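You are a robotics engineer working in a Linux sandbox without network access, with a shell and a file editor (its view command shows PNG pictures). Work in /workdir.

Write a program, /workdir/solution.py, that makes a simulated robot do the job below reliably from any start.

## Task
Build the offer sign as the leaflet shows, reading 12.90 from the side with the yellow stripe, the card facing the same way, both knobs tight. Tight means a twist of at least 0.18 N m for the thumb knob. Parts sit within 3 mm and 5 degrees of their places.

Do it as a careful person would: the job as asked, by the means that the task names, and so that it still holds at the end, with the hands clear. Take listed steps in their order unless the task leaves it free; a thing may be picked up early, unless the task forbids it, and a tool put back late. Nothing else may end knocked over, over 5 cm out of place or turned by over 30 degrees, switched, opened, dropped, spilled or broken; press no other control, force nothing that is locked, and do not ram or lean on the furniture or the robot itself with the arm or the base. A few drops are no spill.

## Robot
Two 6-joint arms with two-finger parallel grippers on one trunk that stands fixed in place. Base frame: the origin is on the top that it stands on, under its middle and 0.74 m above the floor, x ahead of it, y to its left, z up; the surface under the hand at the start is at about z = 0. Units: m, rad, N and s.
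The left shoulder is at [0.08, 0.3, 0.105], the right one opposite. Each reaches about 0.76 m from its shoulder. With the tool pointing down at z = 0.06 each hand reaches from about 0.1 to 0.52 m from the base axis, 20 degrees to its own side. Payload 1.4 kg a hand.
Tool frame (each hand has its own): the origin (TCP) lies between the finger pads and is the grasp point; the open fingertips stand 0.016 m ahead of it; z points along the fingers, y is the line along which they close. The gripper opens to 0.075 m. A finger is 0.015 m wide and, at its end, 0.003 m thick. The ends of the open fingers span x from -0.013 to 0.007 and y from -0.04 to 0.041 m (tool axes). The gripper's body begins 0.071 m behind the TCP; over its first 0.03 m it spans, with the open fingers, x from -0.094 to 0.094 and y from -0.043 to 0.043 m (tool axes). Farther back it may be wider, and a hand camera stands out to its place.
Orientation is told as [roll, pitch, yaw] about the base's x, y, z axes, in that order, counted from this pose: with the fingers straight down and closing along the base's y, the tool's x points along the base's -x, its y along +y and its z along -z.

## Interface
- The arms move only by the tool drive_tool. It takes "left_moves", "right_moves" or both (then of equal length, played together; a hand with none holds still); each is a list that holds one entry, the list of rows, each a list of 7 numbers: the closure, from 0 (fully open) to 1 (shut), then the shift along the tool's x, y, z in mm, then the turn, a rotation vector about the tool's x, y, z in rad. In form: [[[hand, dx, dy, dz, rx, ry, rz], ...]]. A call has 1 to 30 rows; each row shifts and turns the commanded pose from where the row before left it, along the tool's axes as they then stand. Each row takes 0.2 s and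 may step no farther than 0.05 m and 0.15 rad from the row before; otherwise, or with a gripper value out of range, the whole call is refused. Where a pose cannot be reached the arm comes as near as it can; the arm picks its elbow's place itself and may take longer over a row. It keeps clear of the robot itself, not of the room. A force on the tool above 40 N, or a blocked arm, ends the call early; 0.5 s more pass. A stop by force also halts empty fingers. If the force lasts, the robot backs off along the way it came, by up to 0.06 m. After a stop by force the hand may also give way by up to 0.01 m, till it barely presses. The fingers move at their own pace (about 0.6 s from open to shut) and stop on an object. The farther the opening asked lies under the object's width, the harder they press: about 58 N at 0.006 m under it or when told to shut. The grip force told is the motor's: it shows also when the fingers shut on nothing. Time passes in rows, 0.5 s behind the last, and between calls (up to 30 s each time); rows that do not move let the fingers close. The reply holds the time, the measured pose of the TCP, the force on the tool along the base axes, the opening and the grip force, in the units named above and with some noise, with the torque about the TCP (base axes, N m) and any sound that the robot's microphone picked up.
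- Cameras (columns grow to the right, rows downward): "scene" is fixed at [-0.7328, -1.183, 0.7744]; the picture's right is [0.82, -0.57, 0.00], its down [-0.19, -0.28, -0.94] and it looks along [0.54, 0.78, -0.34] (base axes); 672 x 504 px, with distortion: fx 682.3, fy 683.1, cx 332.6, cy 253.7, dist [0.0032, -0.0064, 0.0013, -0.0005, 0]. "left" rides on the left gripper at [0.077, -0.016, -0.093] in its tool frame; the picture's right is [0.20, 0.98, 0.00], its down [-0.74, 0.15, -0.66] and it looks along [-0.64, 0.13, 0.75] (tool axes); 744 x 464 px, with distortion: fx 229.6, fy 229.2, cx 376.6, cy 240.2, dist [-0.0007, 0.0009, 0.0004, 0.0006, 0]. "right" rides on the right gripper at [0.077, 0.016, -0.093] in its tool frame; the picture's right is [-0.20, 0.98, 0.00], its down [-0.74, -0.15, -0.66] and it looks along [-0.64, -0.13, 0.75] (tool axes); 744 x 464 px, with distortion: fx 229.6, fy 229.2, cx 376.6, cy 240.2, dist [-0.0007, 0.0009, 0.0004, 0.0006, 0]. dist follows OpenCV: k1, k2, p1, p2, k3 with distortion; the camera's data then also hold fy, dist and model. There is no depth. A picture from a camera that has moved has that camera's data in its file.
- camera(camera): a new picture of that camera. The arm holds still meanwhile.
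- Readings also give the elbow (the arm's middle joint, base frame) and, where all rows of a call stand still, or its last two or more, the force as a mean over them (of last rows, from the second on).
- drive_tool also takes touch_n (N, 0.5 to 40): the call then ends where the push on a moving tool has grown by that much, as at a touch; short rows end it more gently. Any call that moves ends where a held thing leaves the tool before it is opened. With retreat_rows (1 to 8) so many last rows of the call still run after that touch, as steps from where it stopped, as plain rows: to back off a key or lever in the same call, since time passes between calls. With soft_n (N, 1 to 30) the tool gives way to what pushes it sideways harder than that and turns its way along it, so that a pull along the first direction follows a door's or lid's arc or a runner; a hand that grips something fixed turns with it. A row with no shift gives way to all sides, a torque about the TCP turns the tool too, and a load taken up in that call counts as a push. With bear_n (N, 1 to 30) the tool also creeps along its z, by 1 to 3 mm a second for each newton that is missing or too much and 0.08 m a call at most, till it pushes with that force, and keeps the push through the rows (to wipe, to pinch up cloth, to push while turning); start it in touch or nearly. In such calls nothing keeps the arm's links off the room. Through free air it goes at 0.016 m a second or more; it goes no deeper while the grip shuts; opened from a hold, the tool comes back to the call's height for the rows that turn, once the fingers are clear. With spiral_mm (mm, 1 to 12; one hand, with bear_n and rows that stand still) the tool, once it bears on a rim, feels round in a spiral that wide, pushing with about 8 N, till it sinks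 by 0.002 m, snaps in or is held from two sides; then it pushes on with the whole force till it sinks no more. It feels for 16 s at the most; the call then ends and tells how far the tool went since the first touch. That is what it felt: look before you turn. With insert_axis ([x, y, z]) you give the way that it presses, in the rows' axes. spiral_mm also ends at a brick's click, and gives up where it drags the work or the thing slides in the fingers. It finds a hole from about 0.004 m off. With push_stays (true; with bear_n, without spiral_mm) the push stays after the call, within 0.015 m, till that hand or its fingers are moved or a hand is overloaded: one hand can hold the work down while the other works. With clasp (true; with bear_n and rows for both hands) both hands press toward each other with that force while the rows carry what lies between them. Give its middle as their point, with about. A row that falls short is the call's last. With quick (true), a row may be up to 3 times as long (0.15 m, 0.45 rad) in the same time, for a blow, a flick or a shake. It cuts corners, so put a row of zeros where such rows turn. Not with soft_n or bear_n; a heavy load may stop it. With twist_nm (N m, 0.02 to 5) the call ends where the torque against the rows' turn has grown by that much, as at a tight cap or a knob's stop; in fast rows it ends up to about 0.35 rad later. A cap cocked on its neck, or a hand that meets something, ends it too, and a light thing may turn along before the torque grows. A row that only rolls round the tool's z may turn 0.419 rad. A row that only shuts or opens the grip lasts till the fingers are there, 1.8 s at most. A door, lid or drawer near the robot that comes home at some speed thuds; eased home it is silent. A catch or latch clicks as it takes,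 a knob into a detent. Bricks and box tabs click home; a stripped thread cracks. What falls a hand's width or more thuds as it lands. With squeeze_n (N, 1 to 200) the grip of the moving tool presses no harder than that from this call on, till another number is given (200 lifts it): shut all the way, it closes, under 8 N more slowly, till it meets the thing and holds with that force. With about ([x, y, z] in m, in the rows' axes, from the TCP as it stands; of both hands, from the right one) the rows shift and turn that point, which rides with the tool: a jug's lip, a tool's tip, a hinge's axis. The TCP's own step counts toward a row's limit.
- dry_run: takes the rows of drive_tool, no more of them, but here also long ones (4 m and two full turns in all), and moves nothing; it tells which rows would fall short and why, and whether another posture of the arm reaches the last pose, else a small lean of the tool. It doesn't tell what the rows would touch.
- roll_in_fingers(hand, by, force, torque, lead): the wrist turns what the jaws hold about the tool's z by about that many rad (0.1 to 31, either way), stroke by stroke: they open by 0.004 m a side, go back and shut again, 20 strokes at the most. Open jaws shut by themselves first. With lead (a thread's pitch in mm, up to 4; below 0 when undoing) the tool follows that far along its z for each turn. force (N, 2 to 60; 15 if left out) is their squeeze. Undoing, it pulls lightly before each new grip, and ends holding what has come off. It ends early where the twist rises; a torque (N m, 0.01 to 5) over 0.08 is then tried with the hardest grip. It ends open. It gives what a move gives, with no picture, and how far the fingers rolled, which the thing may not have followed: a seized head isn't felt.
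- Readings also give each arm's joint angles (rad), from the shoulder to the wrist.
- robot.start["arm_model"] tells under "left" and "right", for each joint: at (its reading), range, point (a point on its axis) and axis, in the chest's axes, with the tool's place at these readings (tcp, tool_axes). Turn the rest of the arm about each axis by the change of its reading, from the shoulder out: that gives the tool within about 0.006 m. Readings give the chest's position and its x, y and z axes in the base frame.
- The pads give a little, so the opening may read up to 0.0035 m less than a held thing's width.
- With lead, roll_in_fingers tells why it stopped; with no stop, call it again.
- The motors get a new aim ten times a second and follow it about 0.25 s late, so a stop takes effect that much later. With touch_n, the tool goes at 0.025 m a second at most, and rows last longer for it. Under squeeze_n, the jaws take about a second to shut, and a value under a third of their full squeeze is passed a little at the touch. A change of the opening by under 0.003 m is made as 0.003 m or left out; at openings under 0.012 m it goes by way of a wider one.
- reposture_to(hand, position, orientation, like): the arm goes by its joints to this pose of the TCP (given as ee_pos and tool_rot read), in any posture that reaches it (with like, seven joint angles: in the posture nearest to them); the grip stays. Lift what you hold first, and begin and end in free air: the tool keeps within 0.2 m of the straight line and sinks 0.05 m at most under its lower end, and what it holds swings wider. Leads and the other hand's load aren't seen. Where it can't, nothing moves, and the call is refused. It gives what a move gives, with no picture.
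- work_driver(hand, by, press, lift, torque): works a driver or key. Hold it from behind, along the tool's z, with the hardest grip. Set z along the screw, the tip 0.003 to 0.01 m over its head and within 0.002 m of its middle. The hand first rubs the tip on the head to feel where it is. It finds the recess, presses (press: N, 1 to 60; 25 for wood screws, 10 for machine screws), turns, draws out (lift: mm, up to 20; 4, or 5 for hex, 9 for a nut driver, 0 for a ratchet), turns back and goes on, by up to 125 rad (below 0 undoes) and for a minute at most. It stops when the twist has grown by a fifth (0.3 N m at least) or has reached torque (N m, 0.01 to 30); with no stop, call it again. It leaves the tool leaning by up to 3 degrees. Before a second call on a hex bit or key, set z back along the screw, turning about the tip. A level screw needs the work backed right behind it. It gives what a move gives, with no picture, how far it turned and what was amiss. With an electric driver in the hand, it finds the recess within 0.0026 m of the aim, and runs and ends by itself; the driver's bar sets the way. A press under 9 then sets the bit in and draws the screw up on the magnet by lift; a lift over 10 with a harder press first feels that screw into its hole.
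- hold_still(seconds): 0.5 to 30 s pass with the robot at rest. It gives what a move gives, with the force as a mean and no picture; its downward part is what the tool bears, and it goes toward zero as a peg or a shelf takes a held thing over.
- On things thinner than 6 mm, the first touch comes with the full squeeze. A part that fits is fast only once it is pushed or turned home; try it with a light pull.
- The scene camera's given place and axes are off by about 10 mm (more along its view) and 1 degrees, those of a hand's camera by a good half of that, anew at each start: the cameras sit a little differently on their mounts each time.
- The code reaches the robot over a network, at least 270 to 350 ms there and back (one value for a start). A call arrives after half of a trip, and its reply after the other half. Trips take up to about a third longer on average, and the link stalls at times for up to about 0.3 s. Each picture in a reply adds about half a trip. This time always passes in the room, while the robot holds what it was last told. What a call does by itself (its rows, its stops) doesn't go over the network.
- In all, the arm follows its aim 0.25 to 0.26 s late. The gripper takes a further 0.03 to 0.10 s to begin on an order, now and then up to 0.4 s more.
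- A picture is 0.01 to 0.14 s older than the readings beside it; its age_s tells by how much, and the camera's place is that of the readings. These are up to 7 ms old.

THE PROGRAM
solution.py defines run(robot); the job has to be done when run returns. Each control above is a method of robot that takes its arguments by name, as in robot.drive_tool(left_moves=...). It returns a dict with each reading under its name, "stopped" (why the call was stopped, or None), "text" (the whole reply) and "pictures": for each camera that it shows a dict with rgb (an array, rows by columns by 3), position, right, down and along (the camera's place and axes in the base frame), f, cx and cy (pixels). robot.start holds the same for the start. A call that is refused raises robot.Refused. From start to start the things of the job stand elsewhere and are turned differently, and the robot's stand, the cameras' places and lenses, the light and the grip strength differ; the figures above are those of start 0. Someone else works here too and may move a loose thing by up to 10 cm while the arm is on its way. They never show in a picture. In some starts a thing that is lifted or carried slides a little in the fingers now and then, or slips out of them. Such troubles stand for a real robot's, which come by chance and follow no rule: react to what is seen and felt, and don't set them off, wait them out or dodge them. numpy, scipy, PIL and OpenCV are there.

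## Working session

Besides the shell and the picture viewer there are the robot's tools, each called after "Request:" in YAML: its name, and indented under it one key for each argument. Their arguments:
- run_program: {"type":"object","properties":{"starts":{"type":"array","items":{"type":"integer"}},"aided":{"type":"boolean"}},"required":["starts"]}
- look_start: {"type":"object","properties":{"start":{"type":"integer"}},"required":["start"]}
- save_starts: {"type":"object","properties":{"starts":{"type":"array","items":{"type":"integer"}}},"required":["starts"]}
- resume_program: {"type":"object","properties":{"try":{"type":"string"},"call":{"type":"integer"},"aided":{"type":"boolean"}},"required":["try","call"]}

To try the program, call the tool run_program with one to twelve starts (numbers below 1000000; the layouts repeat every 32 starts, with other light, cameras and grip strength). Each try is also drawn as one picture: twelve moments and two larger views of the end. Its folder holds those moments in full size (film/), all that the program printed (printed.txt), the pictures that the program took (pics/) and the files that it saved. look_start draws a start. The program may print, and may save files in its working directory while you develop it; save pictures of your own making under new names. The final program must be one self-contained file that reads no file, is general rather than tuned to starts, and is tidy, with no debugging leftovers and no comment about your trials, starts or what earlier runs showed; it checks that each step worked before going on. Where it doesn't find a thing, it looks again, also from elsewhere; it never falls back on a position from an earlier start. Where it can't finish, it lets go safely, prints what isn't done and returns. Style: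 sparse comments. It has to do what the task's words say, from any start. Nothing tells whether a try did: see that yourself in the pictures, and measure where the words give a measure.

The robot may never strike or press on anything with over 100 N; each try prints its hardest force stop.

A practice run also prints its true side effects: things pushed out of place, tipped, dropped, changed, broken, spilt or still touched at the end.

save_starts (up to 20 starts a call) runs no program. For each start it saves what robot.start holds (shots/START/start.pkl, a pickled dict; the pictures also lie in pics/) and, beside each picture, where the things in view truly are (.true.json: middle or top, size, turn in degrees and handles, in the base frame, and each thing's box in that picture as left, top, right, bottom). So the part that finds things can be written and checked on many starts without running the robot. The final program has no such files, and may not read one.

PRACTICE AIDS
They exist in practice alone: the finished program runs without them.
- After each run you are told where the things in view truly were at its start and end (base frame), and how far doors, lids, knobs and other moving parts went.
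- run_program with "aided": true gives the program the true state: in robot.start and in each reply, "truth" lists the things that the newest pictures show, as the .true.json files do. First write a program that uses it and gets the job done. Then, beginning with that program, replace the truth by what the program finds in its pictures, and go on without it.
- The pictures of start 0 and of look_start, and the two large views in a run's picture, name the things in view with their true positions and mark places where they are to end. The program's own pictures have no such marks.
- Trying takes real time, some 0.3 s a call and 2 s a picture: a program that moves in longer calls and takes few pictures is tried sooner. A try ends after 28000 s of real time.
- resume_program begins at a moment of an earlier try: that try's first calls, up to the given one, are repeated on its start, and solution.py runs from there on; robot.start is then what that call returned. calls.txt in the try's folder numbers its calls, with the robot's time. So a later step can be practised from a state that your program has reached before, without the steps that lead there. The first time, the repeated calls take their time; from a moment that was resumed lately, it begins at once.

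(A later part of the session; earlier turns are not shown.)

View /workdir/start0/pics/000_scene.png

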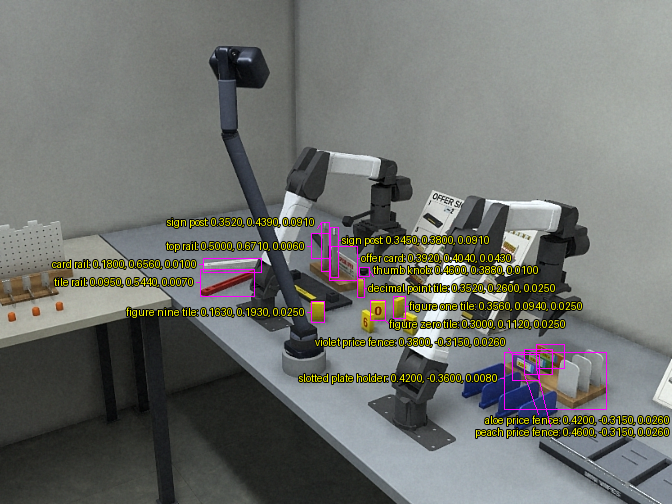

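```bash
cd /workdir; export OMP_NUM_THREADS=1; cat > dev/a5.py <<'E'
from off import *
rows=[]
for d in sorted(glob.glob('/workdir/runs/0[23]*')):
    if not os.path.exists(d+'/s5.pkl'): continue
    try: j=Upk(open(d+'/s5.pkl','rb')).load()
    except Exception as e: continue
    tb=[t for t in j.truth if t['name']=='sign base'][0];B=inv(tpose(tb))
    tx={MARK[t['name'].split()[1]]:pos(B@tpose(t)) for t in j.truth if tname(t['name'])=='tile'}
    r=[pos(B@tpose(t)) for t in j.truth if t['name']=='tile rail'][0]
    x=np.array([tx[m][0]-TILE_PLACES[m] for m in PRICE])*1000
    if abs(x).max()>8: continue
    log=open(d+'/log.txt').read();w=sum('wiggled' in l and 'tile 0' in l for l in log.split('\n'))
    rows.append((x[:4].mean(),d[14:],np.round(x,1),r1(r[:2]),w,tb['centre'],tb['yaw']))
for r in sorted(rows,key=lambda r:r[0]): print('%.1f'%r[0],*r[1:])
E
python dev/a5.py
```

```text
-2.1 025_start1 [-1.5 -2.  -2.5 -2.5 -2.5] [0.0, 1.0] 1 [0.25, -0.05, 0.018] -90.0
-2.1 027_start25 [-1.5 -2.  -2.5 -2.5 -2.5] [0.0, 0.0] 0 [0.25, 0.15, 0.018] -90.0
-2.1 028_start28 [-1.5 -2.  -2.5 -2.5 -2.5] [0.0, 0.0] 0 [0.25, -0.05, 0.018] -90.0
-2.1 033_start104 [-1.5 -2.  -2.5 -2.5 -2.5] [0.0, 0.0] 0 [0.2, -0.05, 0.018] -90.0
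-2.1 033_start99 [-1.5 -2.  -2.5 -2.5 -1.5] [0.0, 0.0] 0 [0.25, -0.05, 0.018] -90.0
-2.1 025_start17 [-1.5 -2.  -2.5 -2.5 -2.5] [0.0, 0.0] 0 [0.25, -0.15, 0.018] -90.0
-2.1 027_start26 [-1.5 -2.  -2.5 -2.5 -3.5] [0.0, -1.0] 0 [0.25, -0.15, 0.018] -90.0
-2.1 035_start186 [-1.5 -2.  -2.5 -2.5 -2.5] [-1.0, 0.0] 1 [0.25, -0.15, 0.018] -90.0
-2.1 030_start63 [-1.5 -2.  -2.5 -2.5 -2.5] [-1.0, 0.0] 0 [0.25, 0.05, 0.018] -90.0
-2.1 035_start164 [-1.5 -2.  -2.5 -2.5 -3.5] [0.0, 0.0] 0 [0.25, 0.45, 0.018] -90.0
-1.9 035_start182 [-1.5 -2.  -1.5 -2.5 -0.5] [0.0, 0.0] 5 [0.25, 0.15, 0.018] -90.0
-1.4 034_start140 [-0.5 -1.  -1.5 -2.5 -1.5] [0.0, 0.0] 0 [0.25, -0.05, 0.018] -90.0
-1.4 027_start23 [-0.5 -1.  -1.5 -2.5 -0.5] [0.0, 0.0] 0 [0.2, 0.1, 0.018] -90.0
-1.4 033_start112 [-0.5 -1.  -1.5 -2.5 -1.5] [0.0, -1.0] 0 [0.25, -0.15, 0.018] -90.0
-1.4 034_start138 [-0.5 -1.  -1.5 -2.5  0.5] [0.0, -1.0] 1 [0.25, -0.15, 0.018] -90.0
-1.4 028_start31 [-0.5 -1.  -1.5 -2.5 -0.5] [0.0, 0.0] 0 [0.25, 0.05, 0.018] -90.0
-1.4 028_start36 [-0.5 -1.  -1.5 -2.5 -2.5] [-1.0, 0.0] 0 [0.25, 0.45, 0.018] -90.0
-1.4 035_start167 [-0.5 -1.  -1.5 -2.5 -2.5] [-1.0, 0.0] 0 [0.25, 0.45, 0.018] -90.0
-1.2 025_start6 [-0.8 -1.1 -1.4 -1.6 -0.4] [0.0, 0.0] 1 [0.283, 0.141, 0.018] -135.0
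-1.2 033_start102 [-0.1 -1.1 -1.4 -2.3 -1.8] [0.0, 0.0] 0 [0.283, 0.141, 0.018] -135.0
-1.1 033_start115 [-0.5 -1.  -1.5 -1.5 -0.5] [0.0, 0.0] 0 [0.25, -0.05, 0.018] -90.0
-1.1 034_start129 [-0.5 -1.  -1.5 -1.5 -1.5] [0.0, 0.0] 0 [0.25, -0.05, 0.018] -90.0
-1.1 035_start188 [-0.5 -1.  -1.5 -1.5 -1.5] [0.0, -1.0] 0 [0.25, -0.05, 0.018] -90.0
-1.1 025_start15 [-0.5 -1.  -1.5 -1.5 -1.5] [0.0, 0.0] 0 [0.25, 0.15, 0.018] -90.0
-1.1 034_start143 [-0.5 -1.  -1.5 -1.5 -1.5] [-1.0, 0.0] 0 [0.25, 0.15, 0.018] -90.0
-1.1 035_start187 [-0.5 -1.  -1.5 -1.5 -1.5] [0.0, 0.0] 0 [0.2, -0.2, 0.018] -90.0
-1.1 033_start101 [-0.5 -1.  -1.5 -1.5 -0.5] [0.0, 0.0] 0 [0.25, 0.1, 0.018] -90.0
-0.9 034_start145 [-0.5 -1.  -0.5 -1.5 -1.5] [0.0, 0.0] 0 [0.25, -0.15, 0.018] -90.0
-0.6 025_start10 [-0.5 -0.  -0.5 -1.5 -0.5] [0.0, 0.0] 0 [0.25, -0.15, 0.018] -90.0
-0.6 035_start183 [-0.5 -0.  -0.5 -1.5 -1.5] [0.0, 0.0] 0 [0.2, 0.1, 0.018] -90.0
-0.4 027_start21 [ 0.5  0.  -0.5 -1.5  0.5] [0.0, 0.0] 0 [0.25, 0.15, 0.018] -90.0
-0.4 028_start27 [ 0.5  0.  -0.5 -1.5 -0.5] [1.0, 0.0] 0 [0.2, -0.2, 0.018] -90.0
-0.4 034_start149 [ 0.5  0.  -0.5 -1.5 -1.5] [0.0, 0.0] 0 [0.25, 0.15, 0.018] -90.0
-0.4 035_start184 [ 0.5  0.  -0.5 -1.5 -0.5] [0.0, 1.0] 0 [0.25, 0.15, 0.018] -90.0
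-0.4 033_start105 [ 0.5  0.  -0.5 -1.5  0.5] [0.0, 0.0] 0 [0.25, 0.0, 0.018] -90.0
-0.4 033_start116 [ 0.5  0.  -0.5 -1.5 -0.5] [0.0, 0.0] 0 [0.25, 0.05, 0.018] -90.0
-0.4 025_start7 [ 0.5  0.  -0.5 -1.5 -1.5] [-1.0, 0.0] 0 [0.25, 0.45, 0.018] -90.0
-0.2 035_start190 [-0.1  0.3 -0.  -0.9 -1.1] [0.0, 0.0] 0 [0.354, -0.212, 0.018] -45.0
-0.1 030_start32 [ 0.5 -0.  -0.5 -0.5 -1.5] [0.0, 0.0] 0 [0.25, 0.35, 0.018] -90.0
-0.1 033_start98 [ 0.5 -0.  -0.5 -0.5 -0.5] [0.0, 0.0] 0 [0.25, 0.35, 0.018] -90.0
-0.1 028_start55 [ 0.5 -0.  -0.5 -0.5 -0.5] [1.0, 0.0] 0 [0.2, 0.1, 0.018] -90.0
-0.1 028_start54 [ 0.5  0.  -0.5 -0.5  1.5] [0.0, 0.0] 0 [0.25, 0.15, 0.018] -90.0
-0.1 033_start114 [ 0.5  0.  -0.5 -0.5  0.5] [1.0, 0.0] 0 [0.25, 0.15, 0.018] -90.0
-0.1 025_start4 [ 0.5  0.  -0.5 -0.5 -0.5] [-1.0, 0.0] 0 [0.25, 0.45, 0.018] -90.0
-0.1 030_start39 [ 0.5  0.  -0.5 -0.5  0.5] [0.0, -1.0] 0 [0.25, 0.45, 0.018] -90.0
-0.1 030_start68 [ 0.5  0.  -0.5 -0.5 -0.5] [-1.0, 0.0] 0 [0.25, 0.45, 0.018] -90.0
-0.1 034_start135 [ 0.5  0.  -0.5 -0.5  0.5] [0.0, -1.0] 0 [0.25, 0.45, 0.018] -90.0
0.1 035_start191 [-0.5  1.   0.5 -0.5  0.5] [-1.0, 0.0] 0 [0.25, 0.05, 0.018] -90.0
0.2 028_start38 [ 1.3  0.3 -0.  -0.9 -1.1] [0.7, -0.7] 0 [0.283, 0.141, 0.018] -135.0
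0.6 034_start128 [ 1.5  1.   0.5 -0.5  0.5] [0.0, 0.0] 0 [0.25, 0.35, 0.018] -90.0
0.6 034_start139 [ 1.5  1.   0.5 -0.5  0.5] [0.0, 0.0] 0 [0.25, 0.35, 0.018] -90.0
0.6 033_start109 [ 1.5  1.   0.5 -0.5  0.5] [1.0, 0.0] 2 [0.25, -0.05, 0.018] -90.0
0.6 027_start24 [0.5 1.  0.5 0.5 0.5] [0.0, 0.0] 1 [0.25, 0.15, 0.018] -90.0
0.6 028_start29 [ 1.5  1.   0.5 -0.5 -0.5] [1.0, 0.0] 0 [0.2, 0.05, 0.018] -90.0
1.9 034_start142 [2.5 2.  1.5 1.5 0.5] [1.0, 0.0] 0 [0.25, 0.05, 0.018] -90.0
```

```bash
cd /workdir; python - <<'E'
import sys;sys.path.insert(0,'tools')
from ed import *
sub('r_','    def row_stands(','    def carry(','''    def row_stands(self):
        """Find how far the fitted tiles have slid along their groove; whether the last two pictures show them all."""
        row = {tile: tile_seats(self.rails[0], tile.name[-1])[0].place() for tile in self.tiles if tile in self.built}

        def shares(slide):
            for tile, T in row.items():
                self.put(tile, T @ frame(slide * EX), SEATED)
            seen = [[self.track(picture, tile, need=np.inf) for picture in self.pictures[-2:]] for tile in row]
            return np.nan_to_num(np.array(seen, float), nan=0.5)

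        slide = max(np.arange(-6, 7, 2) * MM, key=lambda slide: shares(slide).sum() - 10 * abs(slide))
        self.lost += [tile for tile, seen in zip(row, shares(slide)) if seen.mean() < 0.3]
        note("row %.3f" % slide, shares(slide).ravel(), None)
        self.built.difference_update(self.lost)
        return not self.lost

''')
E
cat > dev/a6.py <<'E'
from off import *
def truex(j,truth):
    tb=[t for t in truth if t['name']=='sign base'][0];B=inv(tpose(tb))
    return {MARK[t['name'].split()[1]]:pos(B@tpose(t)) for t in truth if tname(t['name'])=='tile'}
N=[]
sol.note=lambda *a:N.append(a)
for run in sys.argv[1:]:
    L=looks(run);names=pic_names(run);calls=sorted(L)
    for c,nxt in zip(calls,calls[1:]):
        j=L[c];arm,t=j.focus;row=j.built.intersection(j.tiles)
        if t not in j.tiles or not row or (t.arm and not (run.endswith('185') and c==505) and c%7): continue
        ps=[]
        for a,n in ((j.other(arm),names[c+1]),(arm,names[c+2])):
            s=json.load(open(f'/workdir/runs/{run}/pics/{n}.json'));s['rgb']=cv2.imread(f'/workdir/runs/{run}/pics/{n}.png')[...,::-1].copy()
            a.read_pose(camera_told(s)@j.drive.tool_from_camera[a]);ps.append(Picture(a,j.arms,s))
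        tx=truex(j,L[nxt].truth);line='%s %d %s %s'%(run,c,t.name,'held' if t.arm else '')
        for p in ps: j.take_in(p,skip=[t])
        j.pictures=ps;e0=[(pos(inv(j.base.T)@x.T)-tx[x.name[-1]])[0]*1000 for x in row]
        t0=time.time();ok=j.row_stands()
        e=[(pos(inv(j.base.T)@x.T)-tx[x.name[-1]])[0]*1000 for x in row]
        print(line,ok,'%5.1f %5.1f'%(max(e0,key=abs),max(e,key=abs)),N[-1][0],'%.2f'%N[-1][1].reshape(-1,2).mean(1).min(),N[-1][1].round(2),'%.1fs'%(time.time()-t0),flush=True)
E
time bash dev/par.sh dev/a6.py $(ls runs | grep -E "^03[45]") > /tmp/a3.txt; cat /tmp/a3.txt
```

```text
034_start128 349 tile 2  True  -0.5  -4.0 row -0.004 0.86 [0.89 0.82] 0.1s
034_start128 418 tile 9  True  -0.7   2.5 row 0.002 0.50 [0.5  0.5  1.   0.94] 0.2s
034_start128 460 tile 1  True  -1.0   3.1 row 0.004 0.74 [0.5  1.   0.97 0.5  0.75 1.  ] 0.2s
034_start128 511 tile 0 held True  -0.9  -1.9 row 0.000 0.50 [0.5 0.5 1.  0.5 0.5 0.5 0.5 0.5] 0.2s
034_start128 521 tile 0  True   1.5  -4.9 row -0.004 0.50 [0.5  0.5  1.   0.68 0.5  0.83 0.5  0.91] 0.3s
034_start138 340 tile 2  True   0.4   1.6 row 0.002 0.87 [0.93 0.8 ] 0.1s
034_start138 375 tile 9  True   1.2  -1.3 row -0.002 0.69 [0.85 0.54 0.93 0.75] 0.2s
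034_start138 409 tile 1  True  -2.1   4.6 row 0.006 0.50 [1.   0.5  0.5  0.5  1.   0.76] 0.3s
034_start138 462 tile 0 held True  -2.1  -2.9 row 0.000 0.50 [1.   0.5  0.5  0.5  0.93 0.5  1.   0.5 ] 0.3s
034_start138 481 tile 0  True   3.4   0.6 row -0.002 0.50 [0.88 0.73 0.5  0.5  1.   1.   1.   0.5 ] 0.4s
034_start138 511 tile 0 held True   1.5   0.5 row -0.002 0.50 [0.95 0.5  0.5  0.5  1.   0.5  0.5  0.5 ] 0.3s
034_start138 529 tile 0  True  -1.7   0.5 row -0.002 0.50 [1.   0.6  0.5  0.5  1.   0.91 0.5  0.5 ] 0.4s
034_start140 336 tile 2 held True  -0.4   0.5 row 0.000 0.88 [0.94 0.82] 0.1s
034_start140 358 tile 2  True  -0.3  -0.5 row 0.000 0.99 [1.   0.97] 0.1s
034_start140 419 tile 9  True   0.2  -1.4 row -0.002 0.86 [1.   0.85 0.96 0.75] 0.2s
034_start140 441 tile 1 held True  -0.3  -4.4 row -0.004 0.70 [0.5  0.91 0.95 0.5  0.88 0.64] 0.3s
034_start140 462 tile 1  True  -1.2   0.6 row 0.002 0.72 [0.5  1.   0.94 0.5  0.8  0.78] 0.3s
034_start140 483 tile 0 held True  -1.3   0.5 row 0.002 0.50 [0.5  0.5  0.91 0.5  0.5  0.5  0.5  0.5 ] 0.2s
034_start140 499 tile 0  True   2.7   0.5 row -0.002 0.50 [0.5  0.5  0.96 1.   0.5  0.5  0.5  0.5 ] 0.2s
034_start143 350 tile 2 held True  -0.6  -4.8 row -0.004 0.80 [0.69 0.9 ] 0.1s
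034_start143 379 tile 2  True  -0.2  -0.9 row 0.000 0.86 [1.   0.73] 0.1s
034_start143 447 tile 9  True   0.4  -2.3 row -0.004 0.75 [1.   0.5  0.75 0.8 ] 0.2s
034_start143 539 tile 1  True  -0.6   3.2 row 0.004 0.50 [1.   0.93 0.89 0.5  0.5  0.5 ] 0.2s
034_start143 579 tile 0  True   1.0  -1.8 row -0.002 0.50 [0.5 0.5 0.5 0.5 1.  1.  0.5 0.5] 0.2s
034_start149 350 tile 2 held True  -0.5  -4.2 row -0.004 0.90 [1.  0.8] 0.1s
034_start149 357 tile 2  True  -0.3  -2.2 row -0.002 0.85 [1.  0.7] 0.1s
034_start149 399 tile 9 held True  -0.5   2.3 row 0.002 0.67 [0.84 0.5  0.93 1.  ] 0.2s
034_start149 416 tile 9  True  -1.4  -1.7 row -0.002 0.74 [0.68 0.81 0.67 0.91] 0.2s
034_start149 441 tile 1 held True   1.2   2.8 row 0.002 0.50 [0.91 0.5  1.   0.5  0.5  0.5 ] 0.2s
034_start149 448 tile 1 held True  -4.7  -3.7 row 0.000 0.50 [0.94 0.5  1.   0.5  0.5  0.5 ] 0.2s
034_start149 458 tile 1  True  -4.6  -1.7 row 0.002 0.50 [1.   0.44 0.92 0.8  0.5  0.5 ] 0.3s
034_start149 483 tile 0 held True   4.2   7.8 row 0.006 0.50 [0.5 0.5 1.  0.5 0.5 1.  0.5 1. ] 0.3s
034_start149 493 tile 0  True   3.0  -2.2 row -0.002 0.50 [0.5  0.5  1.   1.   0.5  0.94 0.5  0.64] 0.3s
035_start164 397 tile 2  True   0.6  -0.3 row 0.002 0.98 [0.97 1.  ] 0.1s
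035_start164 432 tile 9  True  -1.3  -4.8 row -0.004 0.75 [0.5 1.  0.5 1. ] 0.1s
035_start164 471 tile 1  True  -3.0  -0.8 row 0.002 0.50 [1.   0.92 0.93 0.5  0.5  0.5 ] 0.2s
035_start164 512 tile 0  True   3.7   2.7 row 0.000 0.50 [0.5 0.5 0.5 1.  1.  0.5 0.5 0.5] 0.3s
035_start182 385 tile 2  True  -0.4  -1.7 row -0.002 0.85 [1.   0.69] 0.1s
035_start182 424 tile 9  True  -0.6  -3.6 row -0.004 0.84 [0.95 0.74 0.87 0.95] 0.2s
035_start182 483 tile 1 held True  -2.0  -3.1 row -0.002 0.50 [0.86 0.5  1.   0.5  0.5  0.5 ] 0.2s
035_start182 492 tile 1  True  -2.0  -1.1 row 0.000 0.50 [0.89 1.   0.5  0.94 0.5  0.5 ] 0.3s
035_start182 525 tile 0 held True   2.7   2.4 row 0.000 0.50 [0.5  0.95 1.   0.5  0.5  0.5  0.5  0.5 ] 0.2s
035_start182 562 tile 0  True   1.3  -0.6 row -0.002 0.50 [0.5  1.   1.   0.82 0.5  0.6  0.5  0.5 ] 0.3s
035_start184 342 tile 2  True   0.4  -0.2 row 0.000 0.95 [1.   0.91] 0.1s
035_start184 385 tile 9 held True   1.3   0.9 row 0.000 0.73 [0.96 0.5  0.94 0.89] 0.2s
035_start184 393 tile 9  True  -1.7  -1.6 row -0.002 0.82 [0.93 0.71 1.   0.73] 0.2s
035_start184 420 tile 1 held True  -1.3   2.9 row 0.002 0.50 [0.7  0.5  0.96 0.85 0.5  0.5 ] 0.3s
035_start184 461 tile 1  True   0.9   3.9 row 0.004 0.50 [0.9  0.5  1.   0.57 0.5  0.5 ] 0.2s
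035_start184 525 tile 0 held True   2.6   1.8 row 0.000 0.50 [1.   0.94 0.5  0.5  0.5  0.5  0.5  0.5 ] 0.3s
035_start184 535 tile 0  True   2.5  -2.2 row -0.002 0.50 [1.  1.  0.5 0.5 0.5 0.5 0.5 0.5] 0.2s
035_start186 543 tile 2  True  -0.1  -0.4 row 0.000 0.83 [1.   0.67] 0.1s
035_start186 567 tile 9 held True  -0.2   2.1 row 0.000 0.72 [1.   0.5  0.94 0.5 ] 0.1s
035_start186 585 tile 9  True  -2.5  -1.4 row -0.002 0.81 [1.   0.85 0.84 0.78] 0.2s
035_start186 653 tile 1  True  -5.5   3.6 row 0.006 0.50 [0.5  0.5  0.91 0.5  0.96 0.84] 0.3s
035_start186 695 tile 0  True   4.5   5.6 row 0.004 0.50 [0.5  0.5  1.   0.87 0.82 1.   1.   0.75] 0.4s
035_start186 725 tile 0  True   6.4   1.6 row -0.002 0.50 [0.5  0.5  1.   0.5  0.96 0.91 1.   0.67] 0.4s
035_start188 350 tile 2 held True   0.3   1.5 row 0.002 0.89 [0.96 0.82] 0.1s
035_start188 357 tile 2 held True   0.4   1.5 row 0.002 0.92 [0.96 0.88] 0.1s
035_start188 365 tile 2  True   1.0  -0.5 row 0.000 0.99 [1.   0.97] 0.1s
035_start188 420 tile 9 held True   0.8  -0.5 row 0.000 0.71 [0.92 0.5  1.   0.5 ] 0.2s
035_start188 454 tile 9  True   3.8  -2.0 row -0.004 0.85 [0.96 0.9  1.   0.69] 0.2s
035_start188 520 tile 1  True  -3.4   2.5 row 0.004 0.50 [0.5  0.5  0.91 1.   0.5  0.5 ] 0.2s
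035_start188 557 tile 0  True   3.1   1.5 row 0.000 0.50 [1.  0.5 0.5 0.5 1.  0.5 0.5 0.5] 0.2s
035_start190 380 tile 2  True   0.1   1.4 row 0.002 0.92 [0.84 1.  ] 0.1s
035_start190 448 tile 9 held True   0.7   1.2 row 0.000 0.72 [0.94 0.5  0.97 0.5 ] 0.1s
035_start190 455 tile 9  True   0.6   1.2 row 0.000 0.71 [0.81 0.9  0.67 0.75] 0.2s
035_start190 476 tile 1 held True   0.5   5.2 row 0.004 0.66 [0.5  0.82 0.93 1.   1.   0.97] 0.3s
035_start190 504 tile 1 held True   0.5   1.2 row 0.000 0.50 [0.5  0.5  1.   0.5  0.82 0.5 ] 0.2s
035_start190 515 tile 1  True   1.2   3.6 row 0.004 0.50 [0.5  0.5  1.   0.81 1.   1.  ] 0.3s
035_start190 546 tile 0 held True   2.2   5.0 row 0.004 0.59 [0.5  1.   0.88 0.94 0.69 0.5  0.85 0.5 ] 0.3s
035_start190 556 tile 0  True   2.2   1.0 row 0.000 0.56 [0.5  1.   0.8  1.   0.62 0.5  0.82 0.5 ] 0.4s
034_start129 448 tile 2 held True  -0.1  -0.5 row 0.000 0.75 [1.  0.5] 0.1s
034_start129 458 tile 2  True   0.2  -4.5 row -0.004 0.93 [0.95 0.91] 0.1s
034_start129 490 tile 9 held True  -0.4  -0.5 row 0.000 0.72 [1.   0.5  0.95 0.5 ] 0.1s
034_start129 505 tile 9  True   0.7  -1.0 row -0.002 0.84 [1.   0.69 1.   0.69] 0.2s
034_start129 546 tile 1 held True   0.7  -3.5 row -0.004 0.75 [1.   0.87 1.   0.5  0.5  1.  ] 0.2s
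034_start129 571 tile 1  True   0.5   4.5 row 0.004 0.50 [1.   0.96 0.95 0.5  0.5  0.5 ] 0.2s
034_start129 623 tile 0 held True   0.6  -1.0 row 0.000 0.50 [1.  0.5 1.  0.5 0.5 0.5 0.5 0.5] 0.3s
034_start129 656 tile 0  True   2.8   2.5 row 0.000 0.50 [1.   0.5  0.92 0.78 0.5  0.5  0.5  0.5 ] 0.3s
034_start135 392 tile 2 held True   0.1   3.6 row 0.002 0.91 [0.87 0.94] 0.1s
034_start135 407 tile 2  True   0.5   0.6 row 0.000 0.93 [1.   0.85] 0.1s
034_start135 443 tile 9  True   0.5  -3.8 row -0.004 0.85 [1.   0.9  1.   0.71] 0.2s
034_start135 483 tile 1  True  -2.5   3.7 row 0.006 0.50 [0.93 0.5  0.5  1.   0.5  0.5 ] 0.2s
034_start135 544 tile 0  True   2.2  -4.3 row -0.004 0.50 [1.  0.8 0.5 0.5 0.5 0.5 0.5 0.5] 0.2s
034_start139 343 tile 2  True  -1.4  -3.1 row 0.000 0.88 [0.92 0.83] 0.1s
034_start139 364 tile 9 held True  -2.5  -3.6 row 0.000 0.50 [0.5 0.5 0.5 0.5] 0.1s
034_start139 383 tile 9  True  -2.8  -1.6 row -0.002 0.61 [0.5  0.72 0.5  1.  ] 0.2s
034_start139 406 tile 1 held True  -2.2   0.9 row 0.000 0.50 [0.84 1.   0.97 0.5  0.5  0.5 ] 0.2s
034_start139 425 tile 1  True  -4.3   0.9 row 0.004 0.50 [0.63 1.   0.97 0.5  0.5  0.5 ] 0.2s
034_start139 448 tile 0 held True  -4.3  -2.6 row 0.002 0.50 [1.   0.5  0.5  0.5  0.96 0.5  0.5  0.5 ] 0.3s
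034_start139 466 tile 0  True   3.6  -3.2 row -0.002 0.50 [1.   0.93 0.5  0.5  1.   0.82 0.5  0.5 ] 0.4s
034_start142 357 tile 2 held True   0.4  -1.8 row 0.000 0.75 [1.  0.5] 0.1s
034_start142 407 tile 2  True   0.2  -3.8 row -0.002 0.95 [1.   0.91] 0.1s
034_start142 490 tile 9 held True   4.3   2.2 row 0.000 0.73 [0.97 0.5  1.   0.5 ] 0.2s
034_start142 506 tile 9  True   1.7  -0.3 row -0.002 0.96 [0.97 1.   1.   0.92] 0.2s
034_start142 553 tile 1 held True   1.3   2.2 row 0.000 0.50 [1.   0.5  0.97 0.5  0.5  0.5 ] 0.2s
034_start142 574 tile 1  True  -5.3  -1.3 row 0.002 0.50 [0.83 0.92 0.97 0.88 0.5  0.5 ] 0.3s
034_start142 609 tile 0 held True  -5.3  -3.3 row 0.000 0.50 [0.5 0.5 0.5 0.5 0.5 0.5 0.5 0.5] 0.2s
034_start142 627 tile 0  True  -3.3  -3.8 row -0.002 0.50 [0.5  0.5  0.5  0.5  0.5  0.67 0.5  0.5 ] 0.2s
034_start145 343 tile 2 held True   0.5   4.6 row 0.004 0.93 [0.97 0.9 ] 0.1s
034_start145 357 tile 2  True   0.2   0.6 row 0.002 0.96 [1.   0.92] 0.1s
034_start145 421 tile 9  True   1.8  -2.0 row -0.002 0.72 [0.75 0.69 0.93 0.71] 0.2s
034_start145 455 tile 1 held True   1.8   2.5 row 0.002 0.50 [1.   0.5  0.5  0.5  0.96 0.94] 0.3s
034_start145 479 tile 1  True  -1.0   3.4 row 0.004 0.50 [1.   0.5  0.5  0.5  1.   0.88] 0.2s
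034_start145 511 tile 0 held True  -1.0   3.5 row 0.004 0.50 [1.   0.5  0.5  0.5  1.   0.5  0.86 0.5 ] 0.3s
034_start145 525 tile 0  True   1.7  -1.5 row -0.002 0.50 [1.   0.83 0.5  0.5  1.   0.5  0.86 0.5 ] 0.3s
034_start158 371 tile 2 held True   0.8   0.4 row 0.000 0.64 [0.78 0.5 ] 0.1s
035_start167 436 tile 2  True  -0.2  -0.4 row 0.002 0.99 [1.   0.97] 0.1s
035_start167 472 tile 9  True   2.7  -1.9 row -0.002 0.75 [0.5 1.  0.5 1. ] 0.2s
035_start167 504 tile 1 held True   1.0   0.5 row 0.000 0.73 [0.96 0.5  0.9  0.97 0.5  1.  ] 0.3s
035_start167 511 tile 1 held True   0.9   0.5 row 0.000 0.73 [0.96 0.5  0.9  0.97 0.5  1.  ] 0.3s
035_start167 527 tile 1  True  -1.1   2.6 row 0.004 0.75 [1.  1.  0.5 1.  0.5 1. ] 0.3s
035_start167 590 tile 0  True   3.4  -3.5 row -0.004 0.50 [0.75 0.94 0.5  0.5  0.5  0.5  0.5  0.5 ] 0.3s
035_start183 385 tile 2 held True   0.3  -0.1 row 0.000 0.75 [1.  0.5] 0.1s
035_start183 402 tile 2  True  -0.1   1.9 row 0.002 0.94 [0.88 1.  ] 0.1s
035_start183 427 tile 9 held True  -0.2   2.5 row 0.002 0.75 [1.  0.5 1.  0.5] 0.2s
035_start183 445 tile 9  True   1.3  -3.5 row -0.004 0.86 [1.   0.79 1.   0.73] 0.2s
035_start183 469 tile 1 held True  -0.6   2.0 row 0.000 0.54 [1.   0.5  1.   0.52 0.5  0.58] 0.3s
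035_start183 490 tile 1 held True  -2.6  -1.5 row 0.000 0.57 [1.   0.5  1.   0.78 0.5  0.64] 0.3s
035_start183 506 tile 1  True  -2.3  -1.5 row 0.000 0.62 [1.   0.62 1.   0.95 0.5  0.75] 0.3s
035_start183 574 tile 0  True  -0.7   8.0 row 0.006 0.50 [0.5 0.5 1.  0.5 1.  0.9 0.5 0.5] 0.3s
035_start185 357 tile 2 held True   0.0   0.3 row 0.000 0.71 [0.93 0.5 ] 0.1s
035_start185 364 tile 2  True   0.5  -3.7 row -0.004 0.88 [0.94 0.82] 0.1s
035_start185 414 tile 9  True   5.2   1.3 row -0.004 0.86 [0.89 1.   1.   0.71] 0.2s
035_start185 434 tile 1 held True   5.2   5.3 row 0.000 0.50 [0.5 0.5 0.5 0.5 0.5 0.5] 0.1s
035_start185 505 tile 1 held True -10.4   2.3 row 0.006 0.50 [0.5  0.5  0.95 0.5  1.   0.72] 0.3s
035_start187 309 tile 2  True   0.2  -4.6 row -0.004 0.54 [0.5  0.57] 0.1s
035_start187 345 tile 9  True  -1.1  -1.0 row -0.002 0.81 [0.97 0.65 0.93 0.69] 0.2s
035_start187 411 tile 1  True  -3.3  -2.1 row 0.000 0.50 [1.  0.5 1.  0.7 0.5 0.5] 0.3s
035_start187 452 tile 0  True   3.6  -1.6 row -0.002 0.75 [0.97 1.   1.   0.73 1.   0.6  1.   0.5 ] 0.5s
035_start191 351 tile 2  True  -0.1  -1.7 row 0.002 0.78 [1.   0.56] 0.1s
035_start191 413 tile 9 held True  -0.5  -3.8 row 0.000 0.73 [1.   0.5  0.97 0.5 ] 0.2s
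035_start191 431 tile 9  True   3.0  -1.3 row 0.000 0.75 [1.  0.5 0.9 1. ] 0.2s
035_start191 469 tile 1  True  -1.6   5.1 row 0.006 0.50 [0.81 0.5  0.5  0.5  0.96 0.96] 0.3s
035_start191 525 tile 0 held True  -1.6  -3.4 row -0.002 0.50 [1.  1.  0.5 0.5 0.5 0.5 0.5 0.5] 0.3s
035_start191 546 tile 0  True  -1.6  -1.4 row 0.000 0.50 [1.  1.  0.5 1.  0.5 0.5 0.5 0.5] 0.3s
real	0m30.641s
user	0m56.478s
sys	0m0.387s
```

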